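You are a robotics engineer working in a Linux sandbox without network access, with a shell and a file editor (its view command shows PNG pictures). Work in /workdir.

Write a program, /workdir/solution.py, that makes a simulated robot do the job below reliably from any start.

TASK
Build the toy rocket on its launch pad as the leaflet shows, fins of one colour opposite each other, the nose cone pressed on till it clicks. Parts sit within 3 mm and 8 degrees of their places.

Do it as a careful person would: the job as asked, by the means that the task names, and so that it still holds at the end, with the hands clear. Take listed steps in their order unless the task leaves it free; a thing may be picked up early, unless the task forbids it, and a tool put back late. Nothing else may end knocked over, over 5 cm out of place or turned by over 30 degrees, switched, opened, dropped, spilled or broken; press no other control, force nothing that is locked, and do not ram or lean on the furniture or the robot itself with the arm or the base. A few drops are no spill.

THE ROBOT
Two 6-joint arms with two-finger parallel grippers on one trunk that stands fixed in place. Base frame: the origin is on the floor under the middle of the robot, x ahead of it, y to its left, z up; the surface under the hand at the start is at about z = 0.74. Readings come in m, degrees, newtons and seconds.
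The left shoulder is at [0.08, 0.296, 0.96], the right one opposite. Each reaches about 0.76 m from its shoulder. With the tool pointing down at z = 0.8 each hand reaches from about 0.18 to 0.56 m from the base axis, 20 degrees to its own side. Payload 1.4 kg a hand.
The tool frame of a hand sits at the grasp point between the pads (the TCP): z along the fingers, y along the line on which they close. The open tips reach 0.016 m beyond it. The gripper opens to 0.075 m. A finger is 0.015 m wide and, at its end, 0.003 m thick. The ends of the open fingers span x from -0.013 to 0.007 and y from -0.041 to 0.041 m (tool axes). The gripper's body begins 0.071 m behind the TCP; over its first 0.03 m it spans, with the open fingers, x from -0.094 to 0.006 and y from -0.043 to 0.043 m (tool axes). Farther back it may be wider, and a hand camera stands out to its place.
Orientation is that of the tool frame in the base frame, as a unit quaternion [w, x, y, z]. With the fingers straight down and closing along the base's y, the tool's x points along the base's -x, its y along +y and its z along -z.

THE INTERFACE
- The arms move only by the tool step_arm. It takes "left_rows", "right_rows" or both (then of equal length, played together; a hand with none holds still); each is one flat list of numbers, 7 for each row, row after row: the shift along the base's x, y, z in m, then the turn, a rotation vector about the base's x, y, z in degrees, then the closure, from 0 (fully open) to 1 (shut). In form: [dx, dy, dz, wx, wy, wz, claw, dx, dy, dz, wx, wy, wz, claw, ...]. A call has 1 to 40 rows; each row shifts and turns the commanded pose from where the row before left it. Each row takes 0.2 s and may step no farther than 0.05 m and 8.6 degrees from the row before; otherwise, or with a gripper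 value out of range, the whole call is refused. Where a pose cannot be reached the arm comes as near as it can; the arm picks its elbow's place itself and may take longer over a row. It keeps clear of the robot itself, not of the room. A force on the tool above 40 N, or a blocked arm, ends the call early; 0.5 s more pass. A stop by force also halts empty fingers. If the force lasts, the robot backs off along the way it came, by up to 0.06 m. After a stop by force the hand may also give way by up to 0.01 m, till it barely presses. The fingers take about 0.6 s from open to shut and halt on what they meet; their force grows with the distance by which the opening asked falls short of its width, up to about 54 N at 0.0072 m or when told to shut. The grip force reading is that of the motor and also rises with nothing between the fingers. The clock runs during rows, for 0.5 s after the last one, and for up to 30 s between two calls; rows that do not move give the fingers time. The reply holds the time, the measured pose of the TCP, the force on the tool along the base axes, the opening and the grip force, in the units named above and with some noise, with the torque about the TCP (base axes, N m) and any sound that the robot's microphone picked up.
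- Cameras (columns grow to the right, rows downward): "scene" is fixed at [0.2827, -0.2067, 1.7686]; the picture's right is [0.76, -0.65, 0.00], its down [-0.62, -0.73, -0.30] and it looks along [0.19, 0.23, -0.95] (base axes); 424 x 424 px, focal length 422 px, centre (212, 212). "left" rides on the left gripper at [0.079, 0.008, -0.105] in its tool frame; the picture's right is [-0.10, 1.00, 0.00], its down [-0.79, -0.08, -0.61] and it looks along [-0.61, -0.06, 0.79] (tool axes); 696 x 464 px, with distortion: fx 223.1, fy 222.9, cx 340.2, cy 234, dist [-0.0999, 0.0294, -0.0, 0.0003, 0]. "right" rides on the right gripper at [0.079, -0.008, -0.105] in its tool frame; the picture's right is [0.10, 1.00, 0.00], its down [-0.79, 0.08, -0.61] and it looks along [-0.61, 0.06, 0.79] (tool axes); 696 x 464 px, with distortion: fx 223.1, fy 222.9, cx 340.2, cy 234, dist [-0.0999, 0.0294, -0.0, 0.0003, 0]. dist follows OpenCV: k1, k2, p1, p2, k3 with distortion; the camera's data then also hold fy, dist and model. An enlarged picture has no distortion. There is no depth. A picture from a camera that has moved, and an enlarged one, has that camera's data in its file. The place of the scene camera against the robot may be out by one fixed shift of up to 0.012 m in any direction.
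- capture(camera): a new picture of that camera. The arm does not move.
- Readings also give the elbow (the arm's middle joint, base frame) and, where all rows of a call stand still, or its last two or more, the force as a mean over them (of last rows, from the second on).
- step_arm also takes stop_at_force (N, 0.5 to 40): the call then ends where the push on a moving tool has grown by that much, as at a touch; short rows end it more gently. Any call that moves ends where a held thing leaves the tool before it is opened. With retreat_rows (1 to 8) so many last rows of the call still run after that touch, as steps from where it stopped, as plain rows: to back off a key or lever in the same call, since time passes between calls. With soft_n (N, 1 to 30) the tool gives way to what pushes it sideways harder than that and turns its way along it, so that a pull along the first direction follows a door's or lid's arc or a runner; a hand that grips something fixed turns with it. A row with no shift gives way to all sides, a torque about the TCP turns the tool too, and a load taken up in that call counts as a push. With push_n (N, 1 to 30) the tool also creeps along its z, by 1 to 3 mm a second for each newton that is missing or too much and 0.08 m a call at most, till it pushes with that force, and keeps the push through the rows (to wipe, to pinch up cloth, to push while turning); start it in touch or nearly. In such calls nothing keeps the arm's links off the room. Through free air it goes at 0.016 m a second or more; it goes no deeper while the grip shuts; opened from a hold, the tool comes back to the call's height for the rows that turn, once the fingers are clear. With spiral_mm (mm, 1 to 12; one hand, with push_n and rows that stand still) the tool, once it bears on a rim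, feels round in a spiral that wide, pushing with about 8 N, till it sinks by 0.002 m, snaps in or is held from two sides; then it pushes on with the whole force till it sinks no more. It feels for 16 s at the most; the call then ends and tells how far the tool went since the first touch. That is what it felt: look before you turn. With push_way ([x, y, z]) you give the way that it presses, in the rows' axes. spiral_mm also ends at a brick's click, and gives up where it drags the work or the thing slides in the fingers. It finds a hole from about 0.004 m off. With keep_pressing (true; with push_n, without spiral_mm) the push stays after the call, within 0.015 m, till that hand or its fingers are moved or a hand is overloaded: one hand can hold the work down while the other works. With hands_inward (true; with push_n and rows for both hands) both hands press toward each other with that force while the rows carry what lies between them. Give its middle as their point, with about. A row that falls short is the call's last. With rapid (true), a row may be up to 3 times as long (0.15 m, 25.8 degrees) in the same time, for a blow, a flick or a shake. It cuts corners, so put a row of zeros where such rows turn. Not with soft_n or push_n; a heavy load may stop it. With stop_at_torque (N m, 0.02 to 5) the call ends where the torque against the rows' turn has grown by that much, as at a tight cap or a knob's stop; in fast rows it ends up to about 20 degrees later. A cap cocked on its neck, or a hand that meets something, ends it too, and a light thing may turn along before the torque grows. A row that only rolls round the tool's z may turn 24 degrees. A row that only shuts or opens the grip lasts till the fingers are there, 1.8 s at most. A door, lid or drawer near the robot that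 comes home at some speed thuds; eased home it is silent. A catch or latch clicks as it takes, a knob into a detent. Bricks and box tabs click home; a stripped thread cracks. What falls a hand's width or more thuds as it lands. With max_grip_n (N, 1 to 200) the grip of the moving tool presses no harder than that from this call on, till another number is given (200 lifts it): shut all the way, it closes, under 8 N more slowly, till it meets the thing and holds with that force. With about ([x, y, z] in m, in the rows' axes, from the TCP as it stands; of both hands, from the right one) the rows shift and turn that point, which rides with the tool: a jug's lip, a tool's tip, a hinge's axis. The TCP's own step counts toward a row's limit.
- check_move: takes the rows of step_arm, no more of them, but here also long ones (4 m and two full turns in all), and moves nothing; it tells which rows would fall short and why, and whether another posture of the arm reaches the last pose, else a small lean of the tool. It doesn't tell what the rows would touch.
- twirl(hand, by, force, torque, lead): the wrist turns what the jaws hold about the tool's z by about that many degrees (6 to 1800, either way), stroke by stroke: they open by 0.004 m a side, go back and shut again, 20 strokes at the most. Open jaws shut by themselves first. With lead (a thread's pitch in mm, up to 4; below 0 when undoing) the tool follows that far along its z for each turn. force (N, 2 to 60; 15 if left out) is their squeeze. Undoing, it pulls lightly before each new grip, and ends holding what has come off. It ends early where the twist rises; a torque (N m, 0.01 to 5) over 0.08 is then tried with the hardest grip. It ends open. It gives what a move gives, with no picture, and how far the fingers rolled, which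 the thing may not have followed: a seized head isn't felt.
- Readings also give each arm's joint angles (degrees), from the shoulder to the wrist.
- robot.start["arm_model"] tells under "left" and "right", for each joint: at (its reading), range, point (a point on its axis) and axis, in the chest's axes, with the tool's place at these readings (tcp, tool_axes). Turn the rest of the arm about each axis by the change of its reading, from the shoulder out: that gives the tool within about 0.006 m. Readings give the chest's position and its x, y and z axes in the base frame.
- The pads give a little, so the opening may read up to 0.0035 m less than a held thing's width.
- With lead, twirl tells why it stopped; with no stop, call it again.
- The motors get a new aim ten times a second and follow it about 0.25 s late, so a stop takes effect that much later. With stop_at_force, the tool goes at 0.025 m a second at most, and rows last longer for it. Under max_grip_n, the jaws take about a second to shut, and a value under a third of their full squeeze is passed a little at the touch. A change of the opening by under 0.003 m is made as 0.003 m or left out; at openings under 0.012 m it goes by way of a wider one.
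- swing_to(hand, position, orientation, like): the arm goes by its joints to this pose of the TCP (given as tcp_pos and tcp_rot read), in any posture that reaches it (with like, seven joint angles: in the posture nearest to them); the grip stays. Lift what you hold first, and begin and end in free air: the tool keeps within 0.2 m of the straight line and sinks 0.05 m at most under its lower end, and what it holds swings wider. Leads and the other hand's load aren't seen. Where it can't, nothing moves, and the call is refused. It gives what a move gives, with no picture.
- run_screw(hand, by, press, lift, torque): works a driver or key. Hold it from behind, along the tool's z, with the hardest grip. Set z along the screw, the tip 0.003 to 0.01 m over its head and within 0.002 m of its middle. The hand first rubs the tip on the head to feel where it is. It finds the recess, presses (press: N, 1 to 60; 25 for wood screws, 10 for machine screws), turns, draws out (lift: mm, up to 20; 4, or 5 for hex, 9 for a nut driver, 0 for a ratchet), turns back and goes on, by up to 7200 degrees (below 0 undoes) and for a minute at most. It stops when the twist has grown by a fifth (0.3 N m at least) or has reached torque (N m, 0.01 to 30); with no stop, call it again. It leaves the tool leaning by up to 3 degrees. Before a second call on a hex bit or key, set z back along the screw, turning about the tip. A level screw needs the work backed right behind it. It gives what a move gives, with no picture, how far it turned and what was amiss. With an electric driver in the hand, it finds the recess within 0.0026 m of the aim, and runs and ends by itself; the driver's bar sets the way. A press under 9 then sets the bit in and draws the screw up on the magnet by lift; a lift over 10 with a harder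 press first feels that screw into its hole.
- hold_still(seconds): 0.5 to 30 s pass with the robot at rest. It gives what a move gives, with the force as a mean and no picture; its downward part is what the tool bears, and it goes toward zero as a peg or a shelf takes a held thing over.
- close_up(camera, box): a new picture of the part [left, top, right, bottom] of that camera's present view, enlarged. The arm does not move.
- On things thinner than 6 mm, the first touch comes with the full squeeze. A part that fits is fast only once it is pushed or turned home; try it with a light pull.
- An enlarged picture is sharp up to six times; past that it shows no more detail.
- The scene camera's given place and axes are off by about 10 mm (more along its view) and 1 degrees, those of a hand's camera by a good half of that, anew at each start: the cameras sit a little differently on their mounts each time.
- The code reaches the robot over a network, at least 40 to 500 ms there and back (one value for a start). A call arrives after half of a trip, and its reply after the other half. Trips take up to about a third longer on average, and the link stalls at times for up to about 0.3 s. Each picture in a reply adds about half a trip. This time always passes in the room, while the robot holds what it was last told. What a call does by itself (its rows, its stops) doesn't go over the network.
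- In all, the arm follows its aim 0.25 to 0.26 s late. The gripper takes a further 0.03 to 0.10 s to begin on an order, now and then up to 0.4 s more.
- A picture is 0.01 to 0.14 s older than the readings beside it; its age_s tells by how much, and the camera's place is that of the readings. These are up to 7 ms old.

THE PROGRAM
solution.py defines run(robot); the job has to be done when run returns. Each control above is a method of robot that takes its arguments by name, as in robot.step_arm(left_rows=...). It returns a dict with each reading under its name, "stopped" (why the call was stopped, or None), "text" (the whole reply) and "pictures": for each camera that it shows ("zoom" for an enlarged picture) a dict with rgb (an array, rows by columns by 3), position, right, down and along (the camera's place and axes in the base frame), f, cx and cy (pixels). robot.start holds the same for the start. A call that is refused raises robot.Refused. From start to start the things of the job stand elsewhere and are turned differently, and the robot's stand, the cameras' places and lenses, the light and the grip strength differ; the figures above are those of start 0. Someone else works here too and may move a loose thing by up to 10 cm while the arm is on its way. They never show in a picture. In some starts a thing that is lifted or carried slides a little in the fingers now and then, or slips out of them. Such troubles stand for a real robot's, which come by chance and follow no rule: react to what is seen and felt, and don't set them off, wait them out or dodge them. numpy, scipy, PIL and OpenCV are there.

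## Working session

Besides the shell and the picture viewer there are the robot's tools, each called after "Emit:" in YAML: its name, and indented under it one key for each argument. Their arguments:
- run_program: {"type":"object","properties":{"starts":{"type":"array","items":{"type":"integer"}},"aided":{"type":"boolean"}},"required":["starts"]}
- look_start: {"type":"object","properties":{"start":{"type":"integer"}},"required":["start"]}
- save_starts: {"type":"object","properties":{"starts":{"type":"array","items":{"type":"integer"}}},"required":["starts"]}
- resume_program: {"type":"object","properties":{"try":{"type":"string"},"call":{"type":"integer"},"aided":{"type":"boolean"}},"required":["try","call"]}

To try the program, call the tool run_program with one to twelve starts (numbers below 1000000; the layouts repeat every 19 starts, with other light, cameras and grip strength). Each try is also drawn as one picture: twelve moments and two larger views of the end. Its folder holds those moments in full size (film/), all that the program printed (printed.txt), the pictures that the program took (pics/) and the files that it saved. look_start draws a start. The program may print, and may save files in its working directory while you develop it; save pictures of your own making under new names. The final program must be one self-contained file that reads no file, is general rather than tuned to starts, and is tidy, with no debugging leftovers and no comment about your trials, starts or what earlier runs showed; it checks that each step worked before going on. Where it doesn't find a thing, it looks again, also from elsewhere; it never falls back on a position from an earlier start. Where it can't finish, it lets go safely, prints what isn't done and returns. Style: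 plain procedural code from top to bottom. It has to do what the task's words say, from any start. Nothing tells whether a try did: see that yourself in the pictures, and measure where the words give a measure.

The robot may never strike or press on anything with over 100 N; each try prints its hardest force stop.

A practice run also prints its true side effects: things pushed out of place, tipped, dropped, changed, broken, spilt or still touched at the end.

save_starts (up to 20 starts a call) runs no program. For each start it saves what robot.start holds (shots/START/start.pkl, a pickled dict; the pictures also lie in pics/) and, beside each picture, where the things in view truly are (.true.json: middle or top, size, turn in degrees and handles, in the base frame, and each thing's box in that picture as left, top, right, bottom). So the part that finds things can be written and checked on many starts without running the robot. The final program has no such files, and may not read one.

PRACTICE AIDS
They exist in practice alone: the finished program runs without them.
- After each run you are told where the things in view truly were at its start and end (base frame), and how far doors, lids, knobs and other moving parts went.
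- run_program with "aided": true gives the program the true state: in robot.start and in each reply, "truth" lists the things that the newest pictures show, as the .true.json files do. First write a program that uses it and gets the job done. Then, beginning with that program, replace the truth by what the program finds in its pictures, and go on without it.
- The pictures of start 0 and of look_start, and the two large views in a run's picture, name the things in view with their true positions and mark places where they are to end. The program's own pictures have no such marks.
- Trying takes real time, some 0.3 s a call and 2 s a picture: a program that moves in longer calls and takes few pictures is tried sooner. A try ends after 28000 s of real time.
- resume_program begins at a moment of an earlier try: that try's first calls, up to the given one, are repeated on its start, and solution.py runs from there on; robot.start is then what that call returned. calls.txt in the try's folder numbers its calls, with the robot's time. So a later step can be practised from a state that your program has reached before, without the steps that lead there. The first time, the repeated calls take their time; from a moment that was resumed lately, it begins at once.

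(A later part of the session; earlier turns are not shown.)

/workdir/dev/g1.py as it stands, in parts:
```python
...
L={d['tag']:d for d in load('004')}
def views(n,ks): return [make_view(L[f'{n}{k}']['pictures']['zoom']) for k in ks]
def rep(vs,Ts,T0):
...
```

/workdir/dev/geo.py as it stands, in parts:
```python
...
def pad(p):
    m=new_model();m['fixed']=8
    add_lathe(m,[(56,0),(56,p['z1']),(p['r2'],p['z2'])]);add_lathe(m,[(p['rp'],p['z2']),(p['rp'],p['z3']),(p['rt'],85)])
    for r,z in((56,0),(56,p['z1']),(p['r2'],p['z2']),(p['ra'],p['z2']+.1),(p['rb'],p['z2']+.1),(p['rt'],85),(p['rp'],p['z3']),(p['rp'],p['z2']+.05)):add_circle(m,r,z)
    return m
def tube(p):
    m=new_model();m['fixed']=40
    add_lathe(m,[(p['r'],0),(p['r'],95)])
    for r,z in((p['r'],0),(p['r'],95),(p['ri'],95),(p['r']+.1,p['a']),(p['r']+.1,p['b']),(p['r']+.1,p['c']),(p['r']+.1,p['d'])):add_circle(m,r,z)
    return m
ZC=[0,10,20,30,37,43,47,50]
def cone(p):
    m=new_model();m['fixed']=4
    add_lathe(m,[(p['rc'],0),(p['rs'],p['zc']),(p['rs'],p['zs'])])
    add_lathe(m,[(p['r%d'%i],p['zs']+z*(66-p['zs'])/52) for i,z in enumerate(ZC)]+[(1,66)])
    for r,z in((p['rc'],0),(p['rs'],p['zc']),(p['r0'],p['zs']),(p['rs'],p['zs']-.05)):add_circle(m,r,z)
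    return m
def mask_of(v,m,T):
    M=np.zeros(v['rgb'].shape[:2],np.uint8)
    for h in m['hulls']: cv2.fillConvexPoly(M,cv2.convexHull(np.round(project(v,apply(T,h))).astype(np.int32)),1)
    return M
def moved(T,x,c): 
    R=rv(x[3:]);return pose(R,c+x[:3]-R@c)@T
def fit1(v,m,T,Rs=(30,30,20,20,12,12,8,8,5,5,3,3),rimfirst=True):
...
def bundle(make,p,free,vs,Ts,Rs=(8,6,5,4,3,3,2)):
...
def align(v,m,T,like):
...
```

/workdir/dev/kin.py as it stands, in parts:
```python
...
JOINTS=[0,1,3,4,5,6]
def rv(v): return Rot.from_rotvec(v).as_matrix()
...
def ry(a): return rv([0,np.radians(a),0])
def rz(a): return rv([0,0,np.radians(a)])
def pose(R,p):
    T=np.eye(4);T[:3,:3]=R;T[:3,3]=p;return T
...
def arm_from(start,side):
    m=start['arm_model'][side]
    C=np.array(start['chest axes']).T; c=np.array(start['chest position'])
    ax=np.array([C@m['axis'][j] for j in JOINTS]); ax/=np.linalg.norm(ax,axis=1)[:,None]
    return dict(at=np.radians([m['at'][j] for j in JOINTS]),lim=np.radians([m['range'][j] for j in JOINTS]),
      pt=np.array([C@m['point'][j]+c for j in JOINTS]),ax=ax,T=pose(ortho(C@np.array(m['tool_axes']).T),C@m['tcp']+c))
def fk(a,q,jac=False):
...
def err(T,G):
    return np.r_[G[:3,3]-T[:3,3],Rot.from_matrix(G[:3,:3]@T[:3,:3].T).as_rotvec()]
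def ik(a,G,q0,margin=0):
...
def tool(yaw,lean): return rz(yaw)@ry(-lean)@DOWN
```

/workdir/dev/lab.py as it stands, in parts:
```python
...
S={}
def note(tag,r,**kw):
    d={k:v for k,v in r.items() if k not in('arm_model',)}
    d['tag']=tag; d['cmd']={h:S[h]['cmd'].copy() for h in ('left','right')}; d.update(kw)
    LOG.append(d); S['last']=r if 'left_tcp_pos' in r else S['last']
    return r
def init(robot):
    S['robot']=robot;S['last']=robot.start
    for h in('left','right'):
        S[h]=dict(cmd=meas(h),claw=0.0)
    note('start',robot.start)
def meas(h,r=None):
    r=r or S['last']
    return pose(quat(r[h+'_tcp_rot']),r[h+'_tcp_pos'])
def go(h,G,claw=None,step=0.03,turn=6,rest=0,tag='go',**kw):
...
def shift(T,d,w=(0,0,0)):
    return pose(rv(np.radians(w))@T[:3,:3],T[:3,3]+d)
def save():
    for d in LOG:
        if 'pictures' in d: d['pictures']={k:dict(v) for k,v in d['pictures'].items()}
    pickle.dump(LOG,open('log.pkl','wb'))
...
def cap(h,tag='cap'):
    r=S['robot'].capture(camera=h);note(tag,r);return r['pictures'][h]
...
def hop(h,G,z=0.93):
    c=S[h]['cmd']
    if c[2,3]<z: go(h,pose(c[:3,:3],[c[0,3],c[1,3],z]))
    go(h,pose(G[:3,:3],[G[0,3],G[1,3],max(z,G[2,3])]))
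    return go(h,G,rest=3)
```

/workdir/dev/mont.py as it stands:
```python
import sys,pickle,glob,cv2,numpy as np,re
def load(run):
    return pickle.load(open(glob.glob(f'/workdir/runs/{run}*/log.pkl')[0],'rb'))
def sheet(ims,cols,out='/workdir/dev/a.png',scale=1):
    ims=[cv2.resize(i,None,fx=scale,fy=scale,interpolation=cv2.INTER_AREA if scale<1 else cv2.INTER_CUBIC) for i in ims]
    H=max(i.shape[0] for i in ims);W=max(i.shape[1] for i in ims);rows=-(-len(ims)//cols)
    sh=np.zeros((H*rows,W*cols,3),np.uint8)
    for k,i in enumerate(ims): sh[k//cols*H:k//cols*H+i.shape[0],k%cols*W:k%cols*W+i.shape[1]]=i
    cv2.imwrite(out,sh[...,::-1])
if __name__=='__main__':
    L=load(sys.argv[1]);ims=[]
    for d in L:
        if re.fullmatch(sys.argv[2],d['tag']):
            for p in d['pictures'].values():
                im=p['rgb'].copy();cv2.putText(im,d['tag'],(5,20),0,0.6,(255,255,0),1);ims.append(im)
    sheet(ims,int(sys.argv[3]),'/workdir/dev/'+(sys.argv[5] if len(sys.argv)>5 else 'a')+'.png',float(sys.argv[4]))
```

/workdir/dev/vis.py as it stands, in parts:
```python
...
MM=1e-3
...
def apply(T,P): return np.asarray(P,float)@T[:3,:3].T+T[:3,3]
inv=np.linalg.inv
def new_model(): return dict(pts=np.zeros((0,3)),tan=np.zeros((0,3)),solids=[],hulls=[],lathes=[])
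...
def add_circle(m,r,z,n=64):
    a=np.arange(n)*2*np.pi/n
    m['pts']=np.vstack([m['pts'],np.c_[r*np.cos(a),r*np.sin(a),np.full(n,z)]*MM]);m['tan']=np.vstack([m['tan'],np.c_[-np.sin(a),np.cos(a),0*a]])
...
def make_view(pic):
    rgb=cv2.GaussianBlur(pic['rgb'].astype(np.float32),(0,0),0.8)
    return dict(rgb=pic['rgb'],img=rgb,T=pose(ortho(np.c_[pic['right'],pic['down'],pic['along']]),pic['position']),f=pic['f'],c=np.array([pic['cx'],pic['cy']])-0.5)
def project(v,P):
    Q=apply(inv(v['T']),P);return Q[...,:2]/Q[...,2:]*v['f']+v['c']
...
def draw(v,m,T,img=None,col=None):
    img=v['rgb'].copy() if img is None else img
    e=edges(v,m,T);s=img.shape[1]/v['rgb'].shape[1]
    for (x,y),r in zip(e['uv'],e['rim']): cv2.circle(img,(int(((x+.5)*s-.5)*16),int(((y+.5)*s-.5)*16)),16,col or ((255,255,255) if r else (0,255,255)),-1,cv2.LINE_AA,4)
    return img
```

View /workdir/dev/a.png

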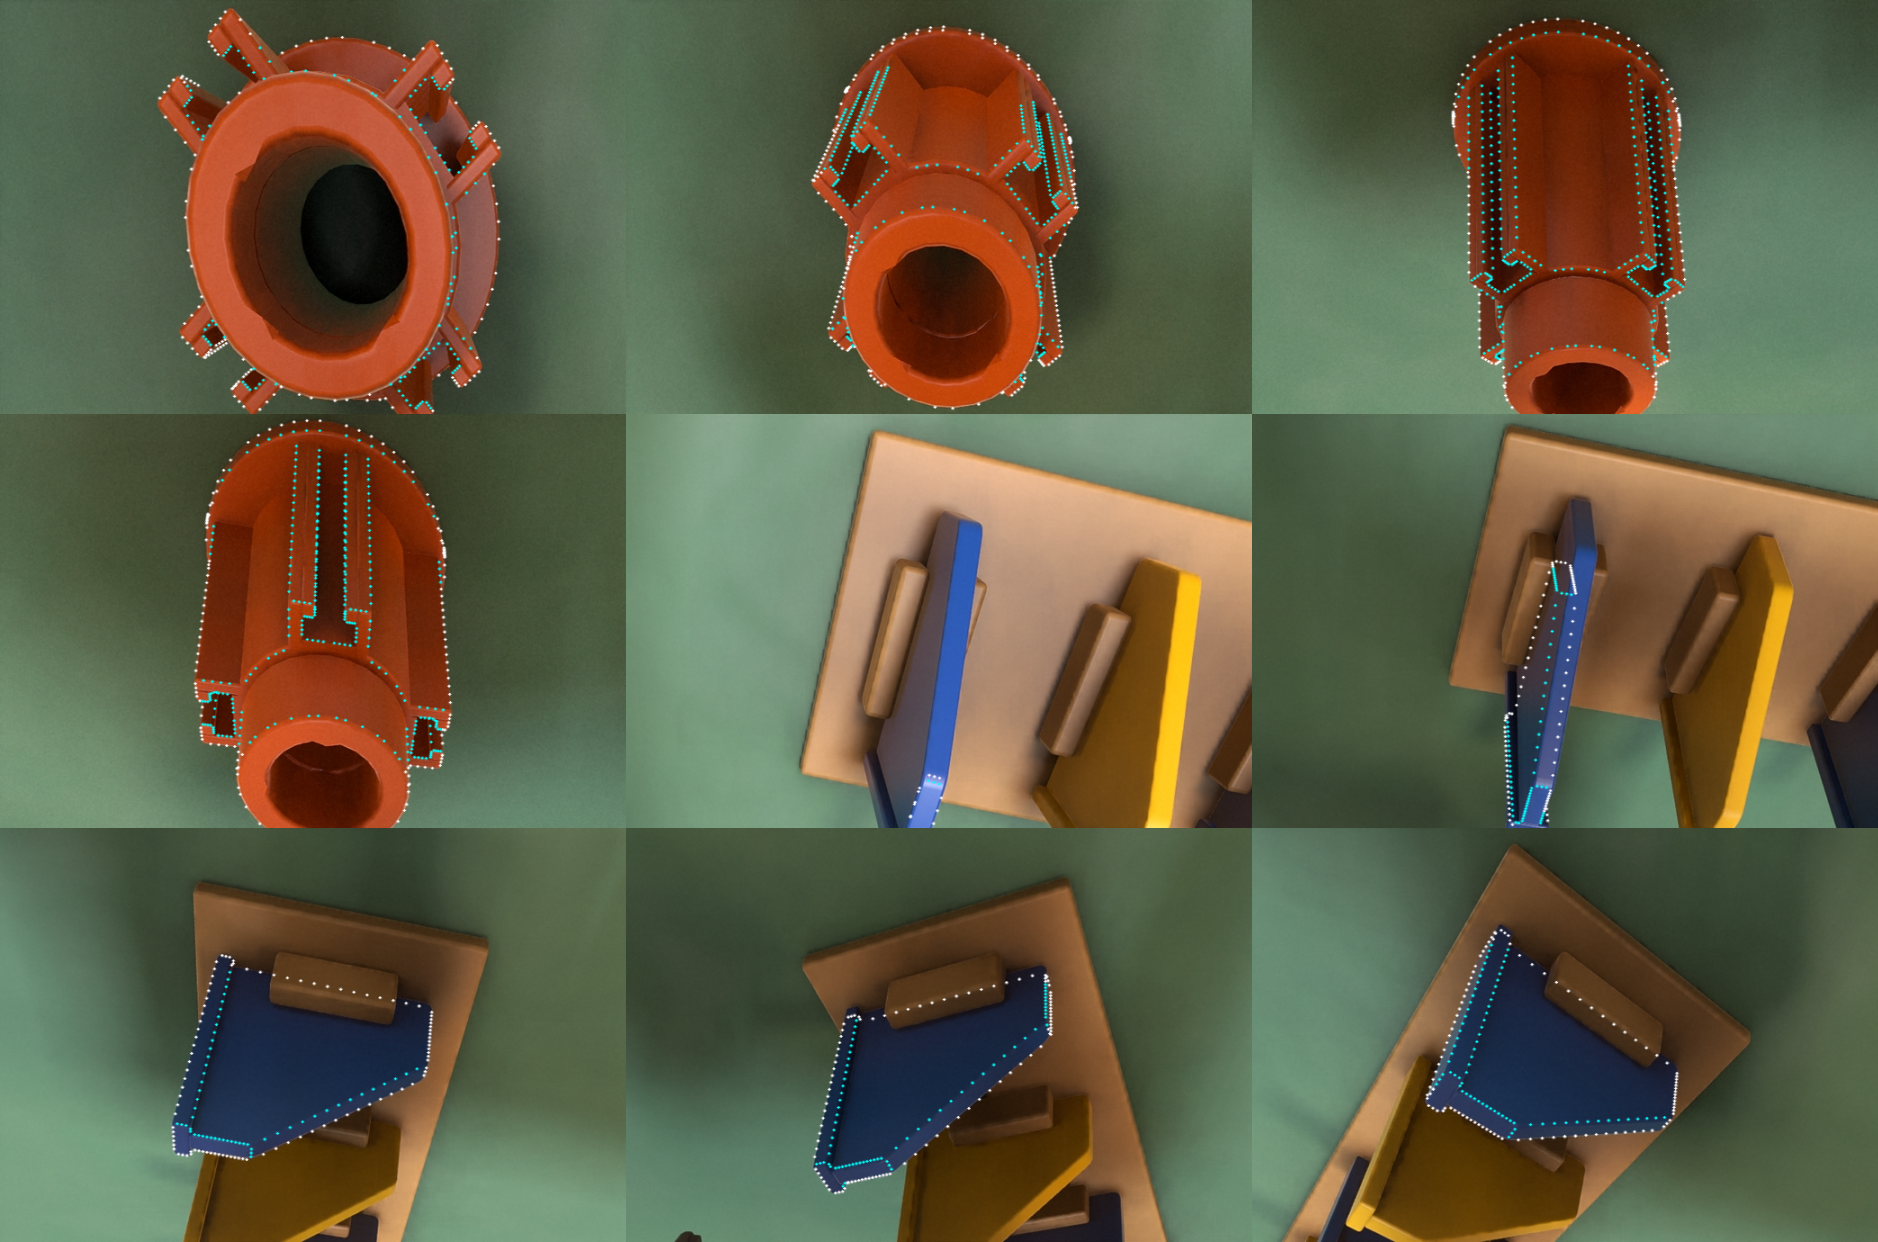

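```bash
cd /workdir/dev; cat > g2.py <<'E'
from geo import *
L={d['tag']:d for d in load('004')}
def views(n,ks): return [make_view(L[f'{n}{k}']['pictures']['zoom']) for k in ks]
def rep(vs,Ts,T0):
    for v,T in zip(vs,Ts):
        print('  pos',np.round((T[:3,3]-T0[:3,3])*1000,1),'axis',np.round(T[:3,2],3))
out=[]
R=rv(np.radians([-3.2,1.8,0]));C=pose(R,np.array([0.3,0.1,0.93])-R@np.array([0.312,0.091,0.924]))
p=dict(z1=6,z2=12,r2=50,rp=8.5,z3=82,rt=6.5,ra=42,rb=46)
vs=views('pad',range(2));T0=C@pose(rz(0),[0.506,0.139,0.749]);m=pad(p)
ring=new_model();add_circle(ring,42,12);add_circle(ring,46,12)
Ts=[]
for v in vs:
    y=(v['img'][...,0]>1.9*v['img'][...,2])&(v['img'][...,0]>150)
    pts=np.argwhere(y)[::10,::-1]
    def res(x):
        T=moved(T0,x,T0[:3,3]);e=apply(inv(T),v['T'][:3,3]);d=np.c_[(pts-v['c'])/v['f'],np.ones(len(pts))]@(T[:3,:3].T@v['T'][:3,:3]).T
        q=e+d*((.012-e[2])/d[:,2])[:,None];return np.r_[(np.hypot(q[:,0],q[:,1])-.044)*1000,x[3:]*300]
    T=moved(T0,least_squares(res,np.zeros(6),loss='cauchy',f_scale=2,x_scale=.01).x,T0[:3,3])
    Ts.append(fit1(v,m,T,(8,8,6,6,4)))
p,Ts=bundle(pad,p,list(p),vs,Ts,(16,12,12,8,8,6,5,4,3,3,2));rep(vs,Ts,T0);out+=[draw(v,pad(p),T) for v,T in zip(vs,Ts)]
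p=dict(r=21.5,ri=15,a=62,b=64.5,c=69,d=83)
vs=views('tube',range(2));T0=C@pose(rz(0),[0.505,0.363,0.749]);m=tube(p)
def man(v,T,pairs):
    def res(x): 
        T2=moved(T,x,T[:3,3]);return np.r_[np.concatenate([project(v,apply(T2,np.array(P)*MM))-uv for P,uv in pairs]),x*[300,300,300,100,100,100]]
    return moved(T,least_squares(res,np.zeros(6),x_scale=.01).x,T[:3,3])
Ts=[fit1(vs[0],m,man(vs[0],T0,[([0,0,95],(344,276)),([-21.5,0,0],(341,40))]),(12,12,8,8,6)),fit1(vs[1],m,man(vs[1],T0,[([0,0,95],(355,360)),([-21.5,0,0],(331,-5))]),(12,12,8,8,6))]
p,Ts=bundle(tube,p,list(p),vs,Ts,(12,8,8,6,5,4,3,3,2));rep(vs,Ts,T0);out+=[draw(v,tube(p),T) for v,T in zip(vs,Ts)]
p=dict(rc=13.5,rs=14.7,zc=1.5,zs=14,**{'r%d'%i:21.5*np.sqrt(1-(z/52)**2) for i,z in enumerate(ZC)})
vs=views('cone',range(3));m=cone(p)
Ts=[]
for v in vs:
    best=None
    like=v['img'][...,0]>1.8*v['img'][...,1]
    for yaw in range(0,360,10):
        Rr=rz(yaw)@ry(103);T0=C@pose(Rr,np.array([0.331,0.306,0.769])-Rr@[0,0,.033]);T=align(v,m,T0,like)
        s=(mask_of(v,m,T)*(like-.5)).sum()
        if best is None or s>best[0]:best=(s,T,yaw)
    print(best[2]);Ts.append(fit1(v,m,best[1]))
p,Ts=bundle(cone,p,list(p),vs,Ts,(16,12,12,8,8,6,5,4,3,3,2));rep(vs,Ts,T0);out+=[draw(v,cone(p),T) for v,T in zip(vs,Ts)]
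sheet(out,4,scale=0.7)
E
python3 g2.py
```

```text
{'z1': 7.48, 'z2': 14.0, 'r2': 46.09, 'rp': 9.05, 'z3': 81.87, 'rt': 6.97, 'ra': 41.88, 'rb': 46.09} med res 0.15
  pos [ 3.  -0.8 11.2] axis [0.008 0.059 0.998]
  pos [ 2.2 -0.4  2.8] axis [0.006 0.051 0.999]
{'r': 21.8, 'ri': 15.05, 'a': 62.85, 'b': 65.59, 'c': 69.89, 'd': 83.8} med res 0.22
  pos [10.2 -1.5  4.2] axis [-0.022  0.041  0.999]
  pos [ 7.1 -1.4 14.8] axis [-0.008  0.037  0.999]
230
230
230
{'rc': 14.53, 'rs': 14.54, 'zc': 0.0, 'zs': 12.28, 'r0': 21.83, 'r1': 21.63, 'r2': 20.9, 'r3': 18.47, 'r4': 16.02, 'r5': 12.98, 'r6': 10.09, 'r7': 6.68} med res 0.44
  pos [54.9 21.1  9.3] axis [-0.596 -0.782 -0.18 ]
  pos [65.7 31.3 10. ] axis [-0.529 -0.785 -0.323]
  pos [60.8  6.4  6.5] axis [-0.608 -0.78  -0.144]
```

View /workdir/dev/a.png

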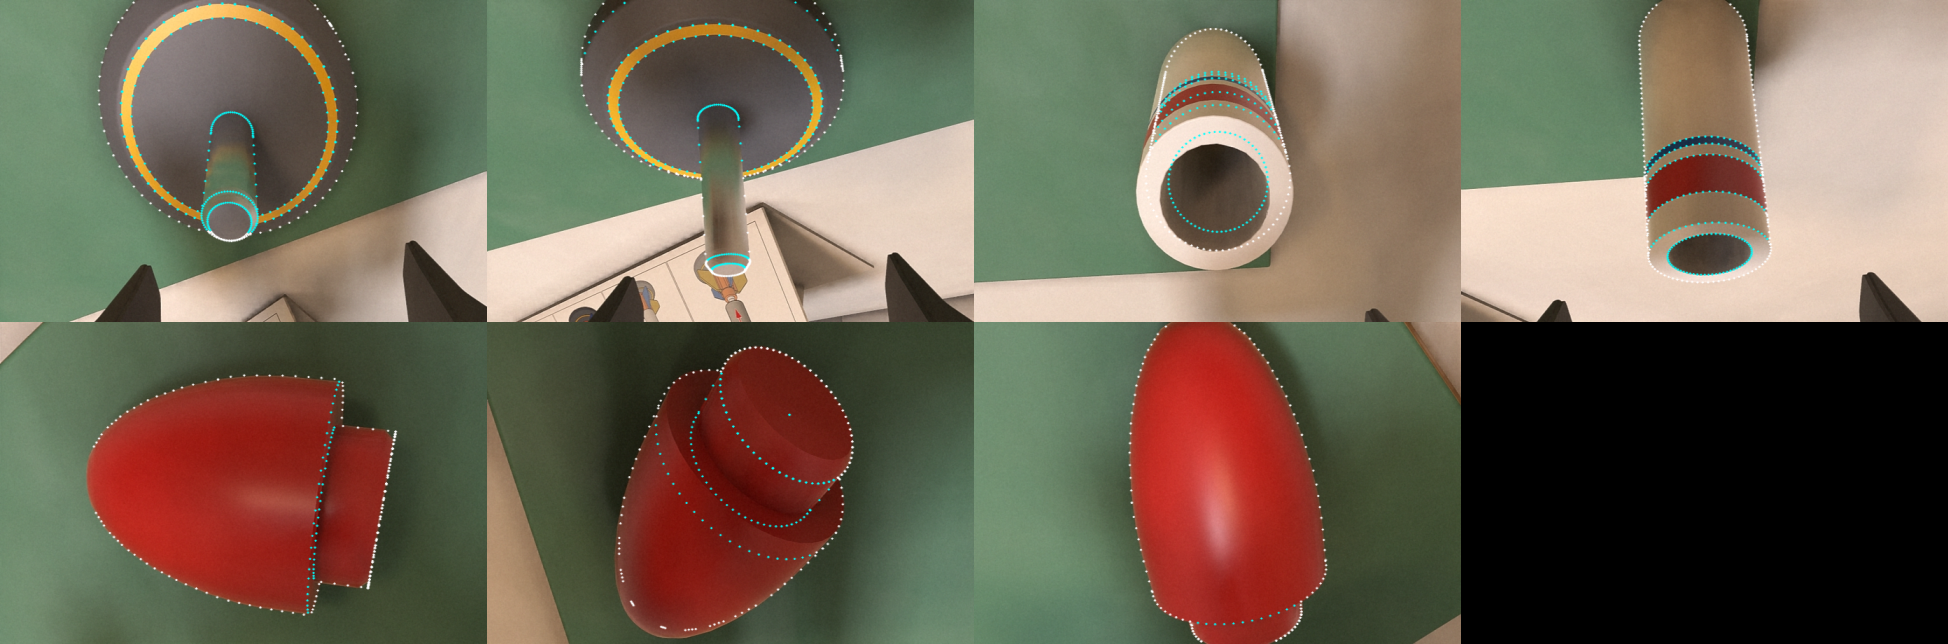

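```bash
cd /workdir; cat >> dev/lab.py <<'E'
OUT=[]
def say(*a): OUT.append(' '.join(str(x) for x in a));open('out.txt','w').write('\n'.join(OUT)+'\n')
def play(h,Ts,tag='play',**kw):
    rows=[];c=S[h]['cmd']
    for T in Ts:
        e=err(c,T);rows+=list(e[:3])+list(np.degrees(e[3:]))+[S[h]['claw']];c=T
    r=S['robot'].step_arm(**{h+'_rows':[float(x) for x in rows]},**kw);S[h]['cmd']=c.copy()
    return note(tag,r)
def qread(h): return np.radians([S['last'][h+'_joint angles'][j] for j in JOINTS])
E
cat > dev/e3.py <<'E'
def run(robot):
    init(robot);h='right';np.set_printoptions(precision=2,suppress=True,linewidth=200)
    a=arm_from(robot.start,h);rng=np.random.default_rng(0)
    G0=pose(tool(45,25),[0.34,0.0,0.87])
    hop(h,G0)
    for name,amps,rep in (('fast',np.linspace(1.5,0.2,12),1),('slow',np.linspace(1.2,0.2,10),2),('fast24',np.linspace(1.5,0.1,28),1),('slow18',np.linspace(1.0,0.1,18),2)):
        for i in range(7):
            G=shift(G0,rng.uniform(-.003,.003,3),rng.uniform(-1,1,3));q,_=ik(a,G,qread(h))
            Ts=[]
            for k,A in enumerate(amps): Ts+=[fk(a,q+(-1)**k*np.radians(A)*np.array([1,1,-1,1,1,1]))]*rep
            play(h,Ts+[G,G]);e=err(G,meas(h))
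            say(name,'err',e[:3]*1000,np.degrees(e[3:]),'dq',np.degrees(ik(a,meas(h),q)[0]-q),'fk',err(meas(h),fk(a,qread(h)))[:3]*1000)
    hop(h,pose(tool(0,0),[0.3,-0.3,0.95]))
    h='left'
    P=np.array([0.506-.008,0.139+.008,0.81])
    hop(h,pose(tool(-20,20),P),0.92);cap(h,'pre')
    go(h,S[h]['cmd'],claw=1,rest=3);cap(h,'grip');say(S['last']['text'])
    go(h,shift(S[h]['cmd'],[0,0,.04]),rest=4);cap(h,'up');say(S['last']['text'],err(S[h]['cmd'],meas(h)))
    go(h,pose(tool(-60,20),P+[-0.07,-0.08,0.04]),rest=3)
    go(h,shift(S[h]['cmd'],[0,0,-.04]),step=0.005,rest=3);say(S['last']['text'])
    go(h,S[h]['cmd'],claw=0,rest=3)
    go(h,shift(S[h]['cmd'],[0,0,.1]));cap(h,'after')
    save()
E
cat dev/kin.py dev/lab.py dev/e3.py > solution.py
```

```text
(no output)
```

Emit:
run_program:
  starts: [0]

```text
start 0: the program ran to its end; ended at 190 s after 45 calls; force stops 0; side effects: none; picture: runs/005_start0/film.png
truly, at the start (base frame, m): launch pad middle [0.506, 0.139, 0.791], turned -101.0 degrees; fin hub middle [0.334, 0.049, 0.782], turned 176.0 degrees; yellow rocket fin middle [0.432, -0.074, 0.775], turned 178.0 degrees; blue rocket fin middle [0.431, -0.11, 0.775], turned 178.0 degrees; yellow rocket fin middle [0.43, -0.146, 0.775], turned 178.0 degrees; blue rocket fin middle [0.428, -0.182, 0.775], turned 178.0 degrees; rocket body tube middle [0.505, 0.363, 0.796], turned -22.0 degrees; nose cone middle [0.331, 0.306, 0.769], turned -128.0 degrees; green project board middle [0.426, 0.062, 0.744], turned -92.0 degrees; fin holder middle [0.429, -0.128, 0.756], turned -92.0 degrees
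truly, at the end (base frame, m): launch pad middle [0.428, 0.076, 0.791], turned -141.0 degrees; fin hub middle [0.334, 0.049, 0.782], turned 176.0 degrees; yellow rocket fin middle [0.432, -0.074, 0.775], turned 178.0 degrees; blue rocket fin middle [0.431, -0.11, 0.775], turned 178.0 degrees; yellow rocket fin middle [0.43, -0.146, 0.775], turned 178.0 degrees; blue rocket fin middle [0.428, -0.182, 0.775], turned 178.0 degrees; rocket body tube middle [0.505, 0.363, 0.796], turned -22.0 degrees; nose cone middle [0.331, 0.306, 0.769], turned -128.0 degrees; green project board middle [0.426, 0.062, 0.744], turned -92.0 degrees; fin holder middle [0.429, -0.128, 0.756], turned -92.0 degrees; rocket leaflet middle [0.772, -0.054, 0.873], turned -73.0 degrees
```

```bash
cd /workdir; d=$(ls -d runs/*|tail -1); grep -v -E '^(right|chest|clock|left_elbow|left_joint|left joints)' $d/out.txt
```

```text
fast err [-0.12  0.08  0.65] [ 0.41 -0.16 -0.21] dq [-0.03 -0.36  0.46 -0.5  -0.07  0.23] fk [-0.29 -0.12 -0.4 ]
fast err [-0.04 -0.98 -2.36] [-0.67  0.13  0.51] dq [ 0.03  0.48 -0.26  0.35  0.13 -0.6 ] fk [-0.26  0.3  -0.11]
fast err [-1.34 -0.1  -4.18] [ 0.07  0.17 -0.19] dq [ 0.07  0.2   0.72 -0.85 -0.05  0.31] fk [0.4  0.17 0.47]
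fast err [-0.3   0.26  0.33] [ 0.1   0.26 -0.09] dq [-0.05  0.05 -0.18  0.24 -0.21  0.15] fk [ 0.06 -0.05  0.18]
fast err [-1.39 -0.8  -5.58] [-0.88  0.68 -0.27] dq [ 0.14  0.98 -0.3   0.43  0.27  0.33] fk [0.08 0.54 0.12]
fast err [-0.93  0.47 -1.01] [-0.15  0.58  0.3 ] dq [-0.01  0.4  -0.45  0.56 -0.42 -0.16] fk [-0.04  0.06 -0.07]
fast err [-1.62 -0.54 -3.3 ] [0.14 0.3  0.29] dq [-0.04  0.05  0.71 -0.66 -0.43 -0.17] fk [0.3  0.05 0.05]
slow err [-2.37 -2.63 -6.85] [-0.64  0.69  0.1 ] dq [-0.05  0.59  0.61 -0.26 -0.12 -0.11] fk [-0.29  0.27 -0.6 ]
slow err [ 0.6   0.2  -1.62] [0.13 0.03 0.15] dq [-0.11  0.19  0.14 -0.41 -0.21 -0.19] fk [ 0.28  0.09 -0.46]
slow err [-0.72 -0.6  -4.9 ] [-0.54  0.61  0.11] dq [-0.03  0.83 -0.18  0.16 -0.13 -0.09] fk [0.11 0.67 0.46]
slow err [-0.13 -0.29 -1.84] [-0.04  0.3  -0.04] dq [-0.1   0.27  0.01 -0.04 -0.2   0.03] fk [-0.33  0.09 -0.62]
slow err [0.9  1.55 0.51] [ 0.18 -0.08 -0.03] dq [ 0.03  0.17 -0.32 -0.03 -0.02  0.08] fk [ 0.02  0.19 -0.11]
slow err [-0.14 -0.93 -2.4 ] [-0.16  0.3   0.04] dq [-0.13  0.28  0.1  -0.07 -0.17 -0.11] fk [-0.05 -0.25 -0.65]
slow err [-0.49 -0.36 -4.25] [-0.28  0.4  -0.02] dq [-0.02  0.59  0.08 -0.19 -0.09  0.04] fk [-0.11  0.24 -0.25]
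fast24 err [-0.89 -0.71 -6.57] [-0.83  0.73  0.11] dq [ 0.03  1.15 -0.29  0.25 -0.01 -0.08] fk [ 0.1   0.16 -0.17]
fast24 err [0.34 0.59 0.61] [ 0.32 -0.49 -0.07] dq [ 0.09 -0.34  0.48 -0.72  0.2   0.09] fk [-0.05  0.13 -0.19]
fast24 err [ 1.11  2.06 -4.64] [-0.01  0.18  0.37] dq [-0.    0.94 -0.22 -0.6  -0.28 -0.28] fk [-0.24 -0.07 -0.48]
fast24 err [-1.11  0.86 -0.8 ] [ 0.12 -0.13 -0.04] dq [ 0.22 -0.08  0.36 -0.45  0.13  0.23] fk [-0.37  0.18 -0.18]
fast24 err [-0.44  0.41 -2.59] [ 0.02 -0.02  0.47] dq [ 0.06  0.19  0.37 -0.59 -0.17 -0.38] fk [ 0.26 -0.15  0.41]
fast24 err [-0.85  1.02 -1.37] [ 0.12 -0.16 -0.07] dq [ 0.22 -0.    0.39 -0.58  0.15  0.24] fk [-0.21  0.17 -0.48]
fast24 err [-1.17 -0.08 -6.9 ] [-0.78  0.9  -0.05] dq [ 0.07  1.29 -0.43  0.32 -0.07  0.16] fk [0.23 0.03 0.15]
slow18 err [-0.73  0.34 -0.85] [ 0.02  0.17 -0.01] dq [ 0.05  0.1   0.05 -0.04 -0.1   0.12] fk [ 0.16  0.18 -0.2 ]
slow18 err [ 0.04 -0.06 -0.93] [ 0.24 -0.01  0.11] dq [-0.09 -0.05  0.35 -0.48 -0.22 -0.12] fk [ 0.27  0.09 -0.24]
slow18 err [-0.15  0.98 -1.42] [-0.04  0.17  0.23] dq [ 0.06  0.35 -0.18 -0.02 -0.16 -0.12] fk [-0.28 -0.03 -0.63]
slow18 err [-0.54  0.54 -3.66] [-0.28  0.5   0.02] dq [ 0.03  0.73 -0.28  0.1  -0.16  0.09] fk [ 0.21  0.12 -0.06]
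slow18 err [-1.86 -0.49 -6.77] [-0.55  0.8   0.13] dq [ 0.05  0.98  0.05 -0.08 -0.23  0.02] fk [0.02 0.27 0.25]
slow18 err [0.84 2.24 0.11] [ 0.34 -0.26  0.18] dq [ 0.1   0.12 -0.08 -0.46 -0.07 -0.05] fk [0.12 0.21 0.11]
slow18 err [-1.13  0.44 -2.05] [-0.12  0.29  0.21] dq [ 0.09  0.29  0.02 -0.03 -0.17 -0.05] fk [ 0.2  -0.13 -0.2 ]
left_tcp_pos: [0.5014, 0.1445, 0.8221]
left_tcp_rot: [0.179, 0.168, 0.969, -0.041]
left_ft_force: [-0.2, 0.6, 5.3]
left_mean force: [-0.44, 0.67, 3.69]
left_wrist_torque: [-0.33, 0.19, -0.04]
left_gripper_width: 0.0176
left_finger_force: 54.2
left_tcp_pos: [0.4875, 0.1483, 0.8274]
left_tcp_rot: [0.146, 0.168, 0.974, -0.036]
left_ft_force: [-1.4, 0.3, -4.9]
left_mean force: [-0.94, 0.26, -3.86]
left_wrist_torque: [-0.04, -0.08, 0.02]
left_gripper_width: 0.0173
left_finger_force: 54.6
left_tcp_pos: [0.4224, 0.0751, 0.8236]
left_tcp_rot: [0.13, 0.485, 0.861, -0.082]
left_ft_force: [0.0, 3.3, 9.2]
left_mean force: [0.48, 2.69, 9.17]
left_wrist_torque: [-0.26, 0.44, -0.12]
left_gripper_width: 0.0173
left_finger_force: 53.7
```

```bash
cd /workdir; cat >> dev/lab.py <<'E'
def qfine(a,h):
    q=qread(h);T,J,_=fk(a,q,True);e=err(T,meas(h))
    W=np.array([1/5e-5]*3+[1/7e-4]*3);J=J*W[:,None]
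    return q+np.linalg.solve(J.T@J+np.eye(6)/6e-4**2,J.T@(e*W))
E
cat > dev/e4.py <<'E'
def run(robot):
    init(robot);h='right';np.set_printoptions(precision=2,suppress=True,linewidth=200)
    a=arm_from(robot.start,h);rng=np.random.default_rng(0)
    G0=pose(tool(45,25),[0.33,-0.03,0.87])
    hop(h,G0);q0,_=ik(a,G0,qread(h));sg=np.array([1,1,-1,1,1,1]);rec=[];x=0
    for step,n in((.15,20),(-.15,36),(.5,10),(-.5,10),(1,5),(-1,5),(.3,16)):
        for i in range(n):
            x+=step;q=q0+np.radians(x)*sg;play(h,[fk(a,q)]);rec.append(np.r_[x,np.degrees(qfine(a,h)-q0)*sg])
    np.save('ramp.npy',rec)
    for step in(0.001,0.003,0.008):
        for i in range(7):
            G=shift(G0,[*(rng.uniform(-.002,.002,2) if i>2 else (0,0)),0])
            go(h,shift(G,[0,0,0.03]));go(h,G,step=step,rest=1);e=err(G,meas(h))
            say(step,'err',e[:3]*1000,np.degrees(e[3:]),'dq',np.degrees(qfine(a,h)-ik(a,G,q0)[0]))
E
cat dev/kin.py dev/lab.py dev/e4.py > solution.py; python3 -c "import matplotlib" 
```

```text
Traceback (most recent call last):
  File "<string>", line 1, in <module>
    import matplotlib
ModuleNotFoundError: No module named 'matplotlib'
```

Emit:
run_program:
  starts: [0]

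```text
start 0: the program ran to its end; ended at 188 s after 146 calls; force stops 0; side effects: none; picture: runs/006_start0/film.png
truly, at the start (base frame, m): launch pad middle [0.506, 0.139, 0.791], turned -101.0 degrees; fin hub middle [0.334, 0.049, 0.782], turned 176.0 degrees; yellow rocket fin middle [0.432, -0.074, 0.775], turned 178.0 degrees; blue rocket fin middle [0.431, -0.11, 0.775], turned 178.0 degrees; yellow rocket fin middle [0.43, -0.146, 0.775], turned 178.0 degrees; blue rocket fin middle [0.428, -0.182, 0.775], turned 178.0 degrees; rocket body tube middle [0.505, 0.363, 0.796], turned -22.0 degrees; nose cone middle [0.331, 0.306, 0.769], turned -128.0 degrees; green project board middle [0.426, 0.062, 0.744], turned -92.0 degrees; fin holder middle [0.429, -0.128, 0.756], turned -92.0 degrees
truly, at the end (base frame, m): launch pad middle [0.506, 0.139, 0.791], turned -101.0 degrees; fin hub middle [0.334, 0.049, 0.782], turned 176.0 degrees; yellow rocket fin middle [0.432, -0.074, 0.775], turned 178.0 degrees; blue rocket fin middle [0.431, -0.11, 0.775], turned 178.0 degrees; yellow rocket fin middle [0.43, -0.146, 0.775], turned 178.0 degrees; blue rocket fin middle [0.428, -0.182, 0.775], turned 178.0 degrees; rocket body tube middle [0.505, 0.363, 0.796], turned -22.0 degrees; nose cone middle [0.331, 0.306, 0.769], turned -128.0 degrees; green project board middle [0.426, 0.062, 0.744], turned -92.0 degrees; fin holder middle [0.429, -0.128, 0.756], turned -92.0 degrees; rocket leaflet middle [0.772, -0.054, 0.873], turned -73.0 degrees
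```

```bash
cd /workdir; d=$(ls -d runs/*|tail -1); cat $d/out.txt; cat > dev/plot.py <<'E'
import cv2,numpy as np
def plot(series,W=600,H=330,title=''):
    im=np.full((H,W,3),255,np.uint8);al=np.vstack(series);lo=al.min(0);hi=al.max(0)+1e-9
    f=lambda p:((p-lo)/(hi-lo)*[W-60,-(H-40)]+[45,H-20]).astype(int)
    for ax in(0,1):
        st=10**np.floor(np.log10((hi-lo)[ax]/2));st=st if (hi-lo)[ax]/st>5 else st/2
        for t in np.arange(np.ceil(lo[ax]/st),hi[ax]/st)*st:
            p=lo.copy();q=hi.copy();p[ax]=q[ax]=t;cv2.line(im,tuple(map(int,f(p))),tuple(map(int,f(q))),(225,225,225));cv2.putText(im,'%.3g'%t,tuple(map(int,f(p)+([-8,14] if ax==0 else [-42,4]))),0,.35,(0,0,0))
    for s,c in zip(series,[(255,0,0),(0,150,0),(0,0,255),(200,0,200),(0,170,170),(170,170,0)]*5):
        P=f(np.array(s));cv2.polylines(im,[P.astype(np.int32)],False,c,1,cv2.LINE_AA)
        for p in P:cv2.circle(im,tuple(map(int,p)),2,c,-1)
    cv2.putText(im,title,(60,14),0,.5,(0,0,0));return im
E
cd dev; python3 - <<E
from plot import *;from mont import sheet
r=np.load('../$d/ramp.npy');n=np.arange(len(r))
sheet([plot([np.c_[n,r[:,j+1]-r[:,0]],np.c_[n,r[:,0]/5]],title='J%d'%(j+1)) for j in range(6)],3)
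E
```

```text
0.001 err [0.5 2.1 9.6] [ 0.6  -0.87 -0.39] dq [ 0.29 -1.18 -0.59  0.82  0.43  0.56]
0.001 err [0.9 2.2 8. ] [ 0.56 -0.77 -0.38] dq [ 0.24 -0.95 -0.5   0.53  0.38  0.5 ]
0.001 err [0.7 1.3 7. ] [ 0.55 -0.75 -0.42] dq [ 0.18 -0.95 -0.28  0.41  0.4   0.48]
0.001 err [0.45 1.32 6.4 ] [ 0.47 -0.78 -0.55] dq [ 0.2  -0.98 -0.07  0.15  0.41  0.56]
0.001 err [1.04 0.63 5.  ] [ 0.56 -0.77 -0.38] dq [ 0.06 -0.9   0.18 -0.22  0.33  0.37]
0.001 err [1.45 0.85 5.1 ] [ 0.6  -0.87 -0.39] dq [ 0.04 -0.85  0.11 -0.25  0.31  0.33]
0.001 err [1.17 0.58 3.8 ] [ 0.7  -0.83 -0.37] dq [ 0.02 -0.83  0.41 -0.59  0.27  0.32]
0.003 err [0.7 0.6 3.4] [ 0.64 -0.74 -0.25] dq [ 0.08 -0.81  0.48 -0.61  0.28  0.33]
0.003 err [1.1 1.4 3.7] [ 0.66 -0.73 -0.36] dq [ 0.1  -0.62  0.13 -0.4   0.27  0.39]
0.003 err [1.1 0.2 4.8] [ 0.55 -0.75 -0.42] dq [-0.   -0.91  0.24 -0.25  0.29  0.3 ]
0.003 err [1.53 0.66 4.5 ] [ 0.6  -0.63 -0.25] dq [-0.03 -0.73  0.08 -0.23  0.2   0.2 ]
0.003 err [-0.36  0.89  4.6 ] [ 0.44 -0.79 -0.45] dq [ 0.28 -1.    0.41 -0.31  0.48  0.54]
0.003 err [-0.13  1.07  5.3 ] [ 0.57 -0.74 -0.53] dq [ 0.25 -1.    0.24 -0.14  0.44  0.58]
0.003 err [0.78 0.5  5.3 ] [ 0.47 -0.78 -0.55] dq [ 0.09 -0.9   0.09 -0.02  0.41  0.45]
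0.008 err [0.3 0.2 4.7] [ 0.34 -0.59 -0.32] dq [ 0.09 -0.88  0.17  0.    0.3   0.24]
0.008 err [0.2 0.  4.4] [ 0.39 -0.72 -0.29] dq [ 0.09 -0.91  0.29 -0.12  0.32  0.21]
0.008 err [0.5 0.1 4.8] [ 0.35 -0.61 -0.28] dq [ 0.07 -0.89  0.16 -0.    0.31  0.21]
0.008 err [ 0.55 -0.17  4.7 ] [ 0.36 -0.58 -0.43] dq [ 0.04 -0.85  0.12  0.07  0.35  0.33]
0.008 err [2.   0.41 5.  ] [ 0.4  -0.69 -0.44] dq [-0.07 -0.68 -0.15  0.05  0.29  0.19]
0.008 err [1.19 0.1  5.8 ] [ 0.49 -0.67 -0.27] dq [-0.03 -0.95  0.01  0.1   0.25  0.15]
0.008 err [0.62 0.41 4.7 ] [ 0.34 -0.59 -0.32] dq [ 0.07 -0.78  0.03  0.06  0.29  0.24]
```

View /workdir/dev/a.png

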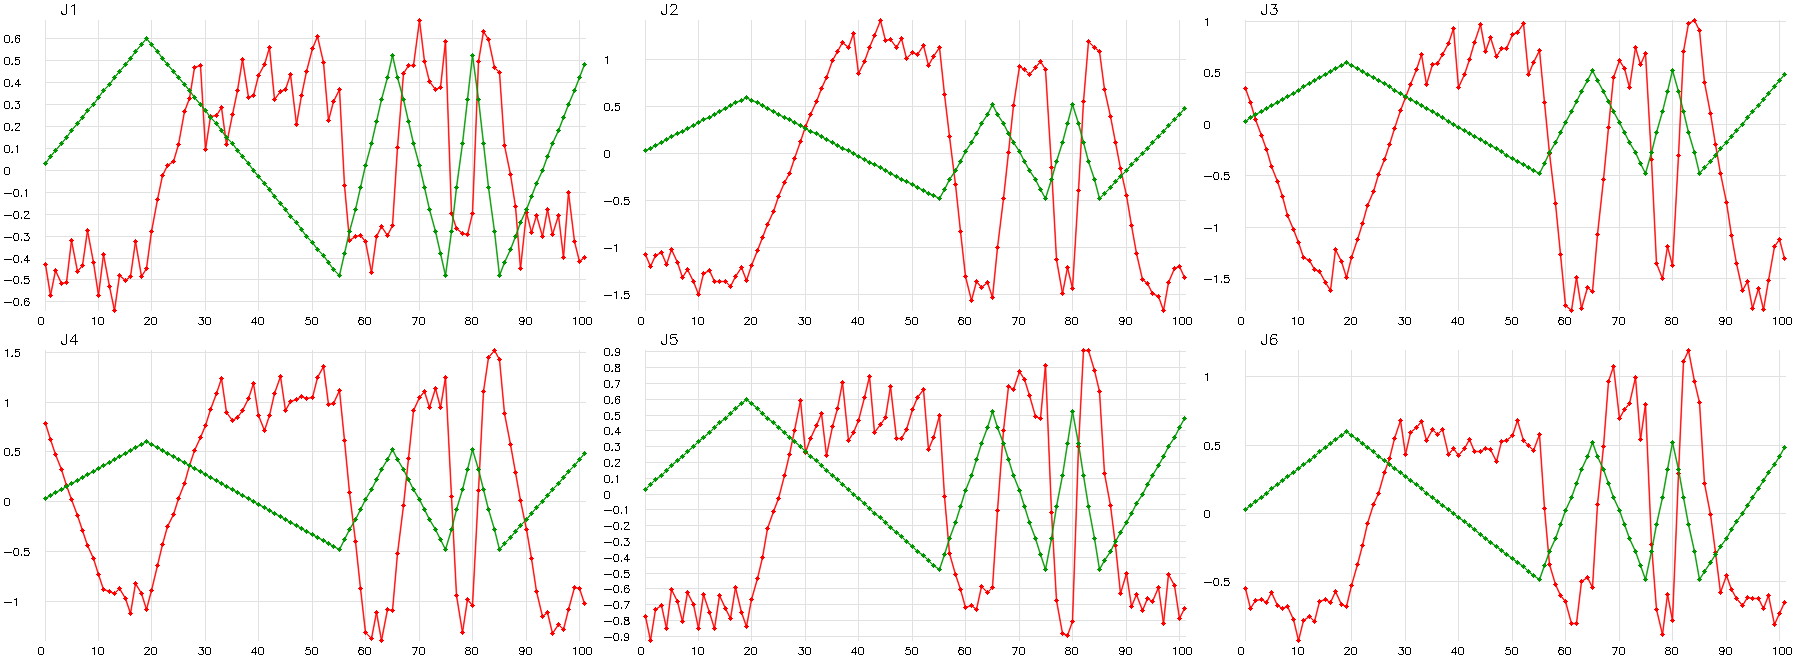

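```bash
cd /workdir/dev; cat > col.py <<'E'
import pickle,json,cv2,numpy as np,glob
from mont import sheet
np.set_printoptions(precision=2,suppress=True,linewidth=200)
crops=[];G=[]
for i in range(19):
    s=pickle.load(open(f'../shots/{i}/start.pkl','rb'))
    for c in('left','right'):
        im=s['pictures'][c]['rgb'];f=im.astype(float)
        m=(f[...,1]>f[...,0]*1.12)&(f[...,1]>f[...,2]*1.05)&(f[...,1]>35)
        if m.sum()>500:
            g=np.median(f[m],0);G.append([i,g[1],g[0]/g[1],g[2]/g[1],s['pictures'][c]['f']])
    if i in(1,2,4,6,8,9,10,12,13,16,17,18): crops.append(s['pictures']['left']['rgb'])
G=np.array(G);print(G.min(0),G.max(0),G.std(0),G.mean(0))
sheet(crops,4,scale=.66)
E
python3 col.py
```

```text
[  0.    80.     0.66   0.76 223.1 ] [ 18.   165.     0.81   0.87 223.1 ] [ 5.48 19.09  0.03  0.02  0.  ] [  9.   111.79   0.75   0.82 223.1 ]
```

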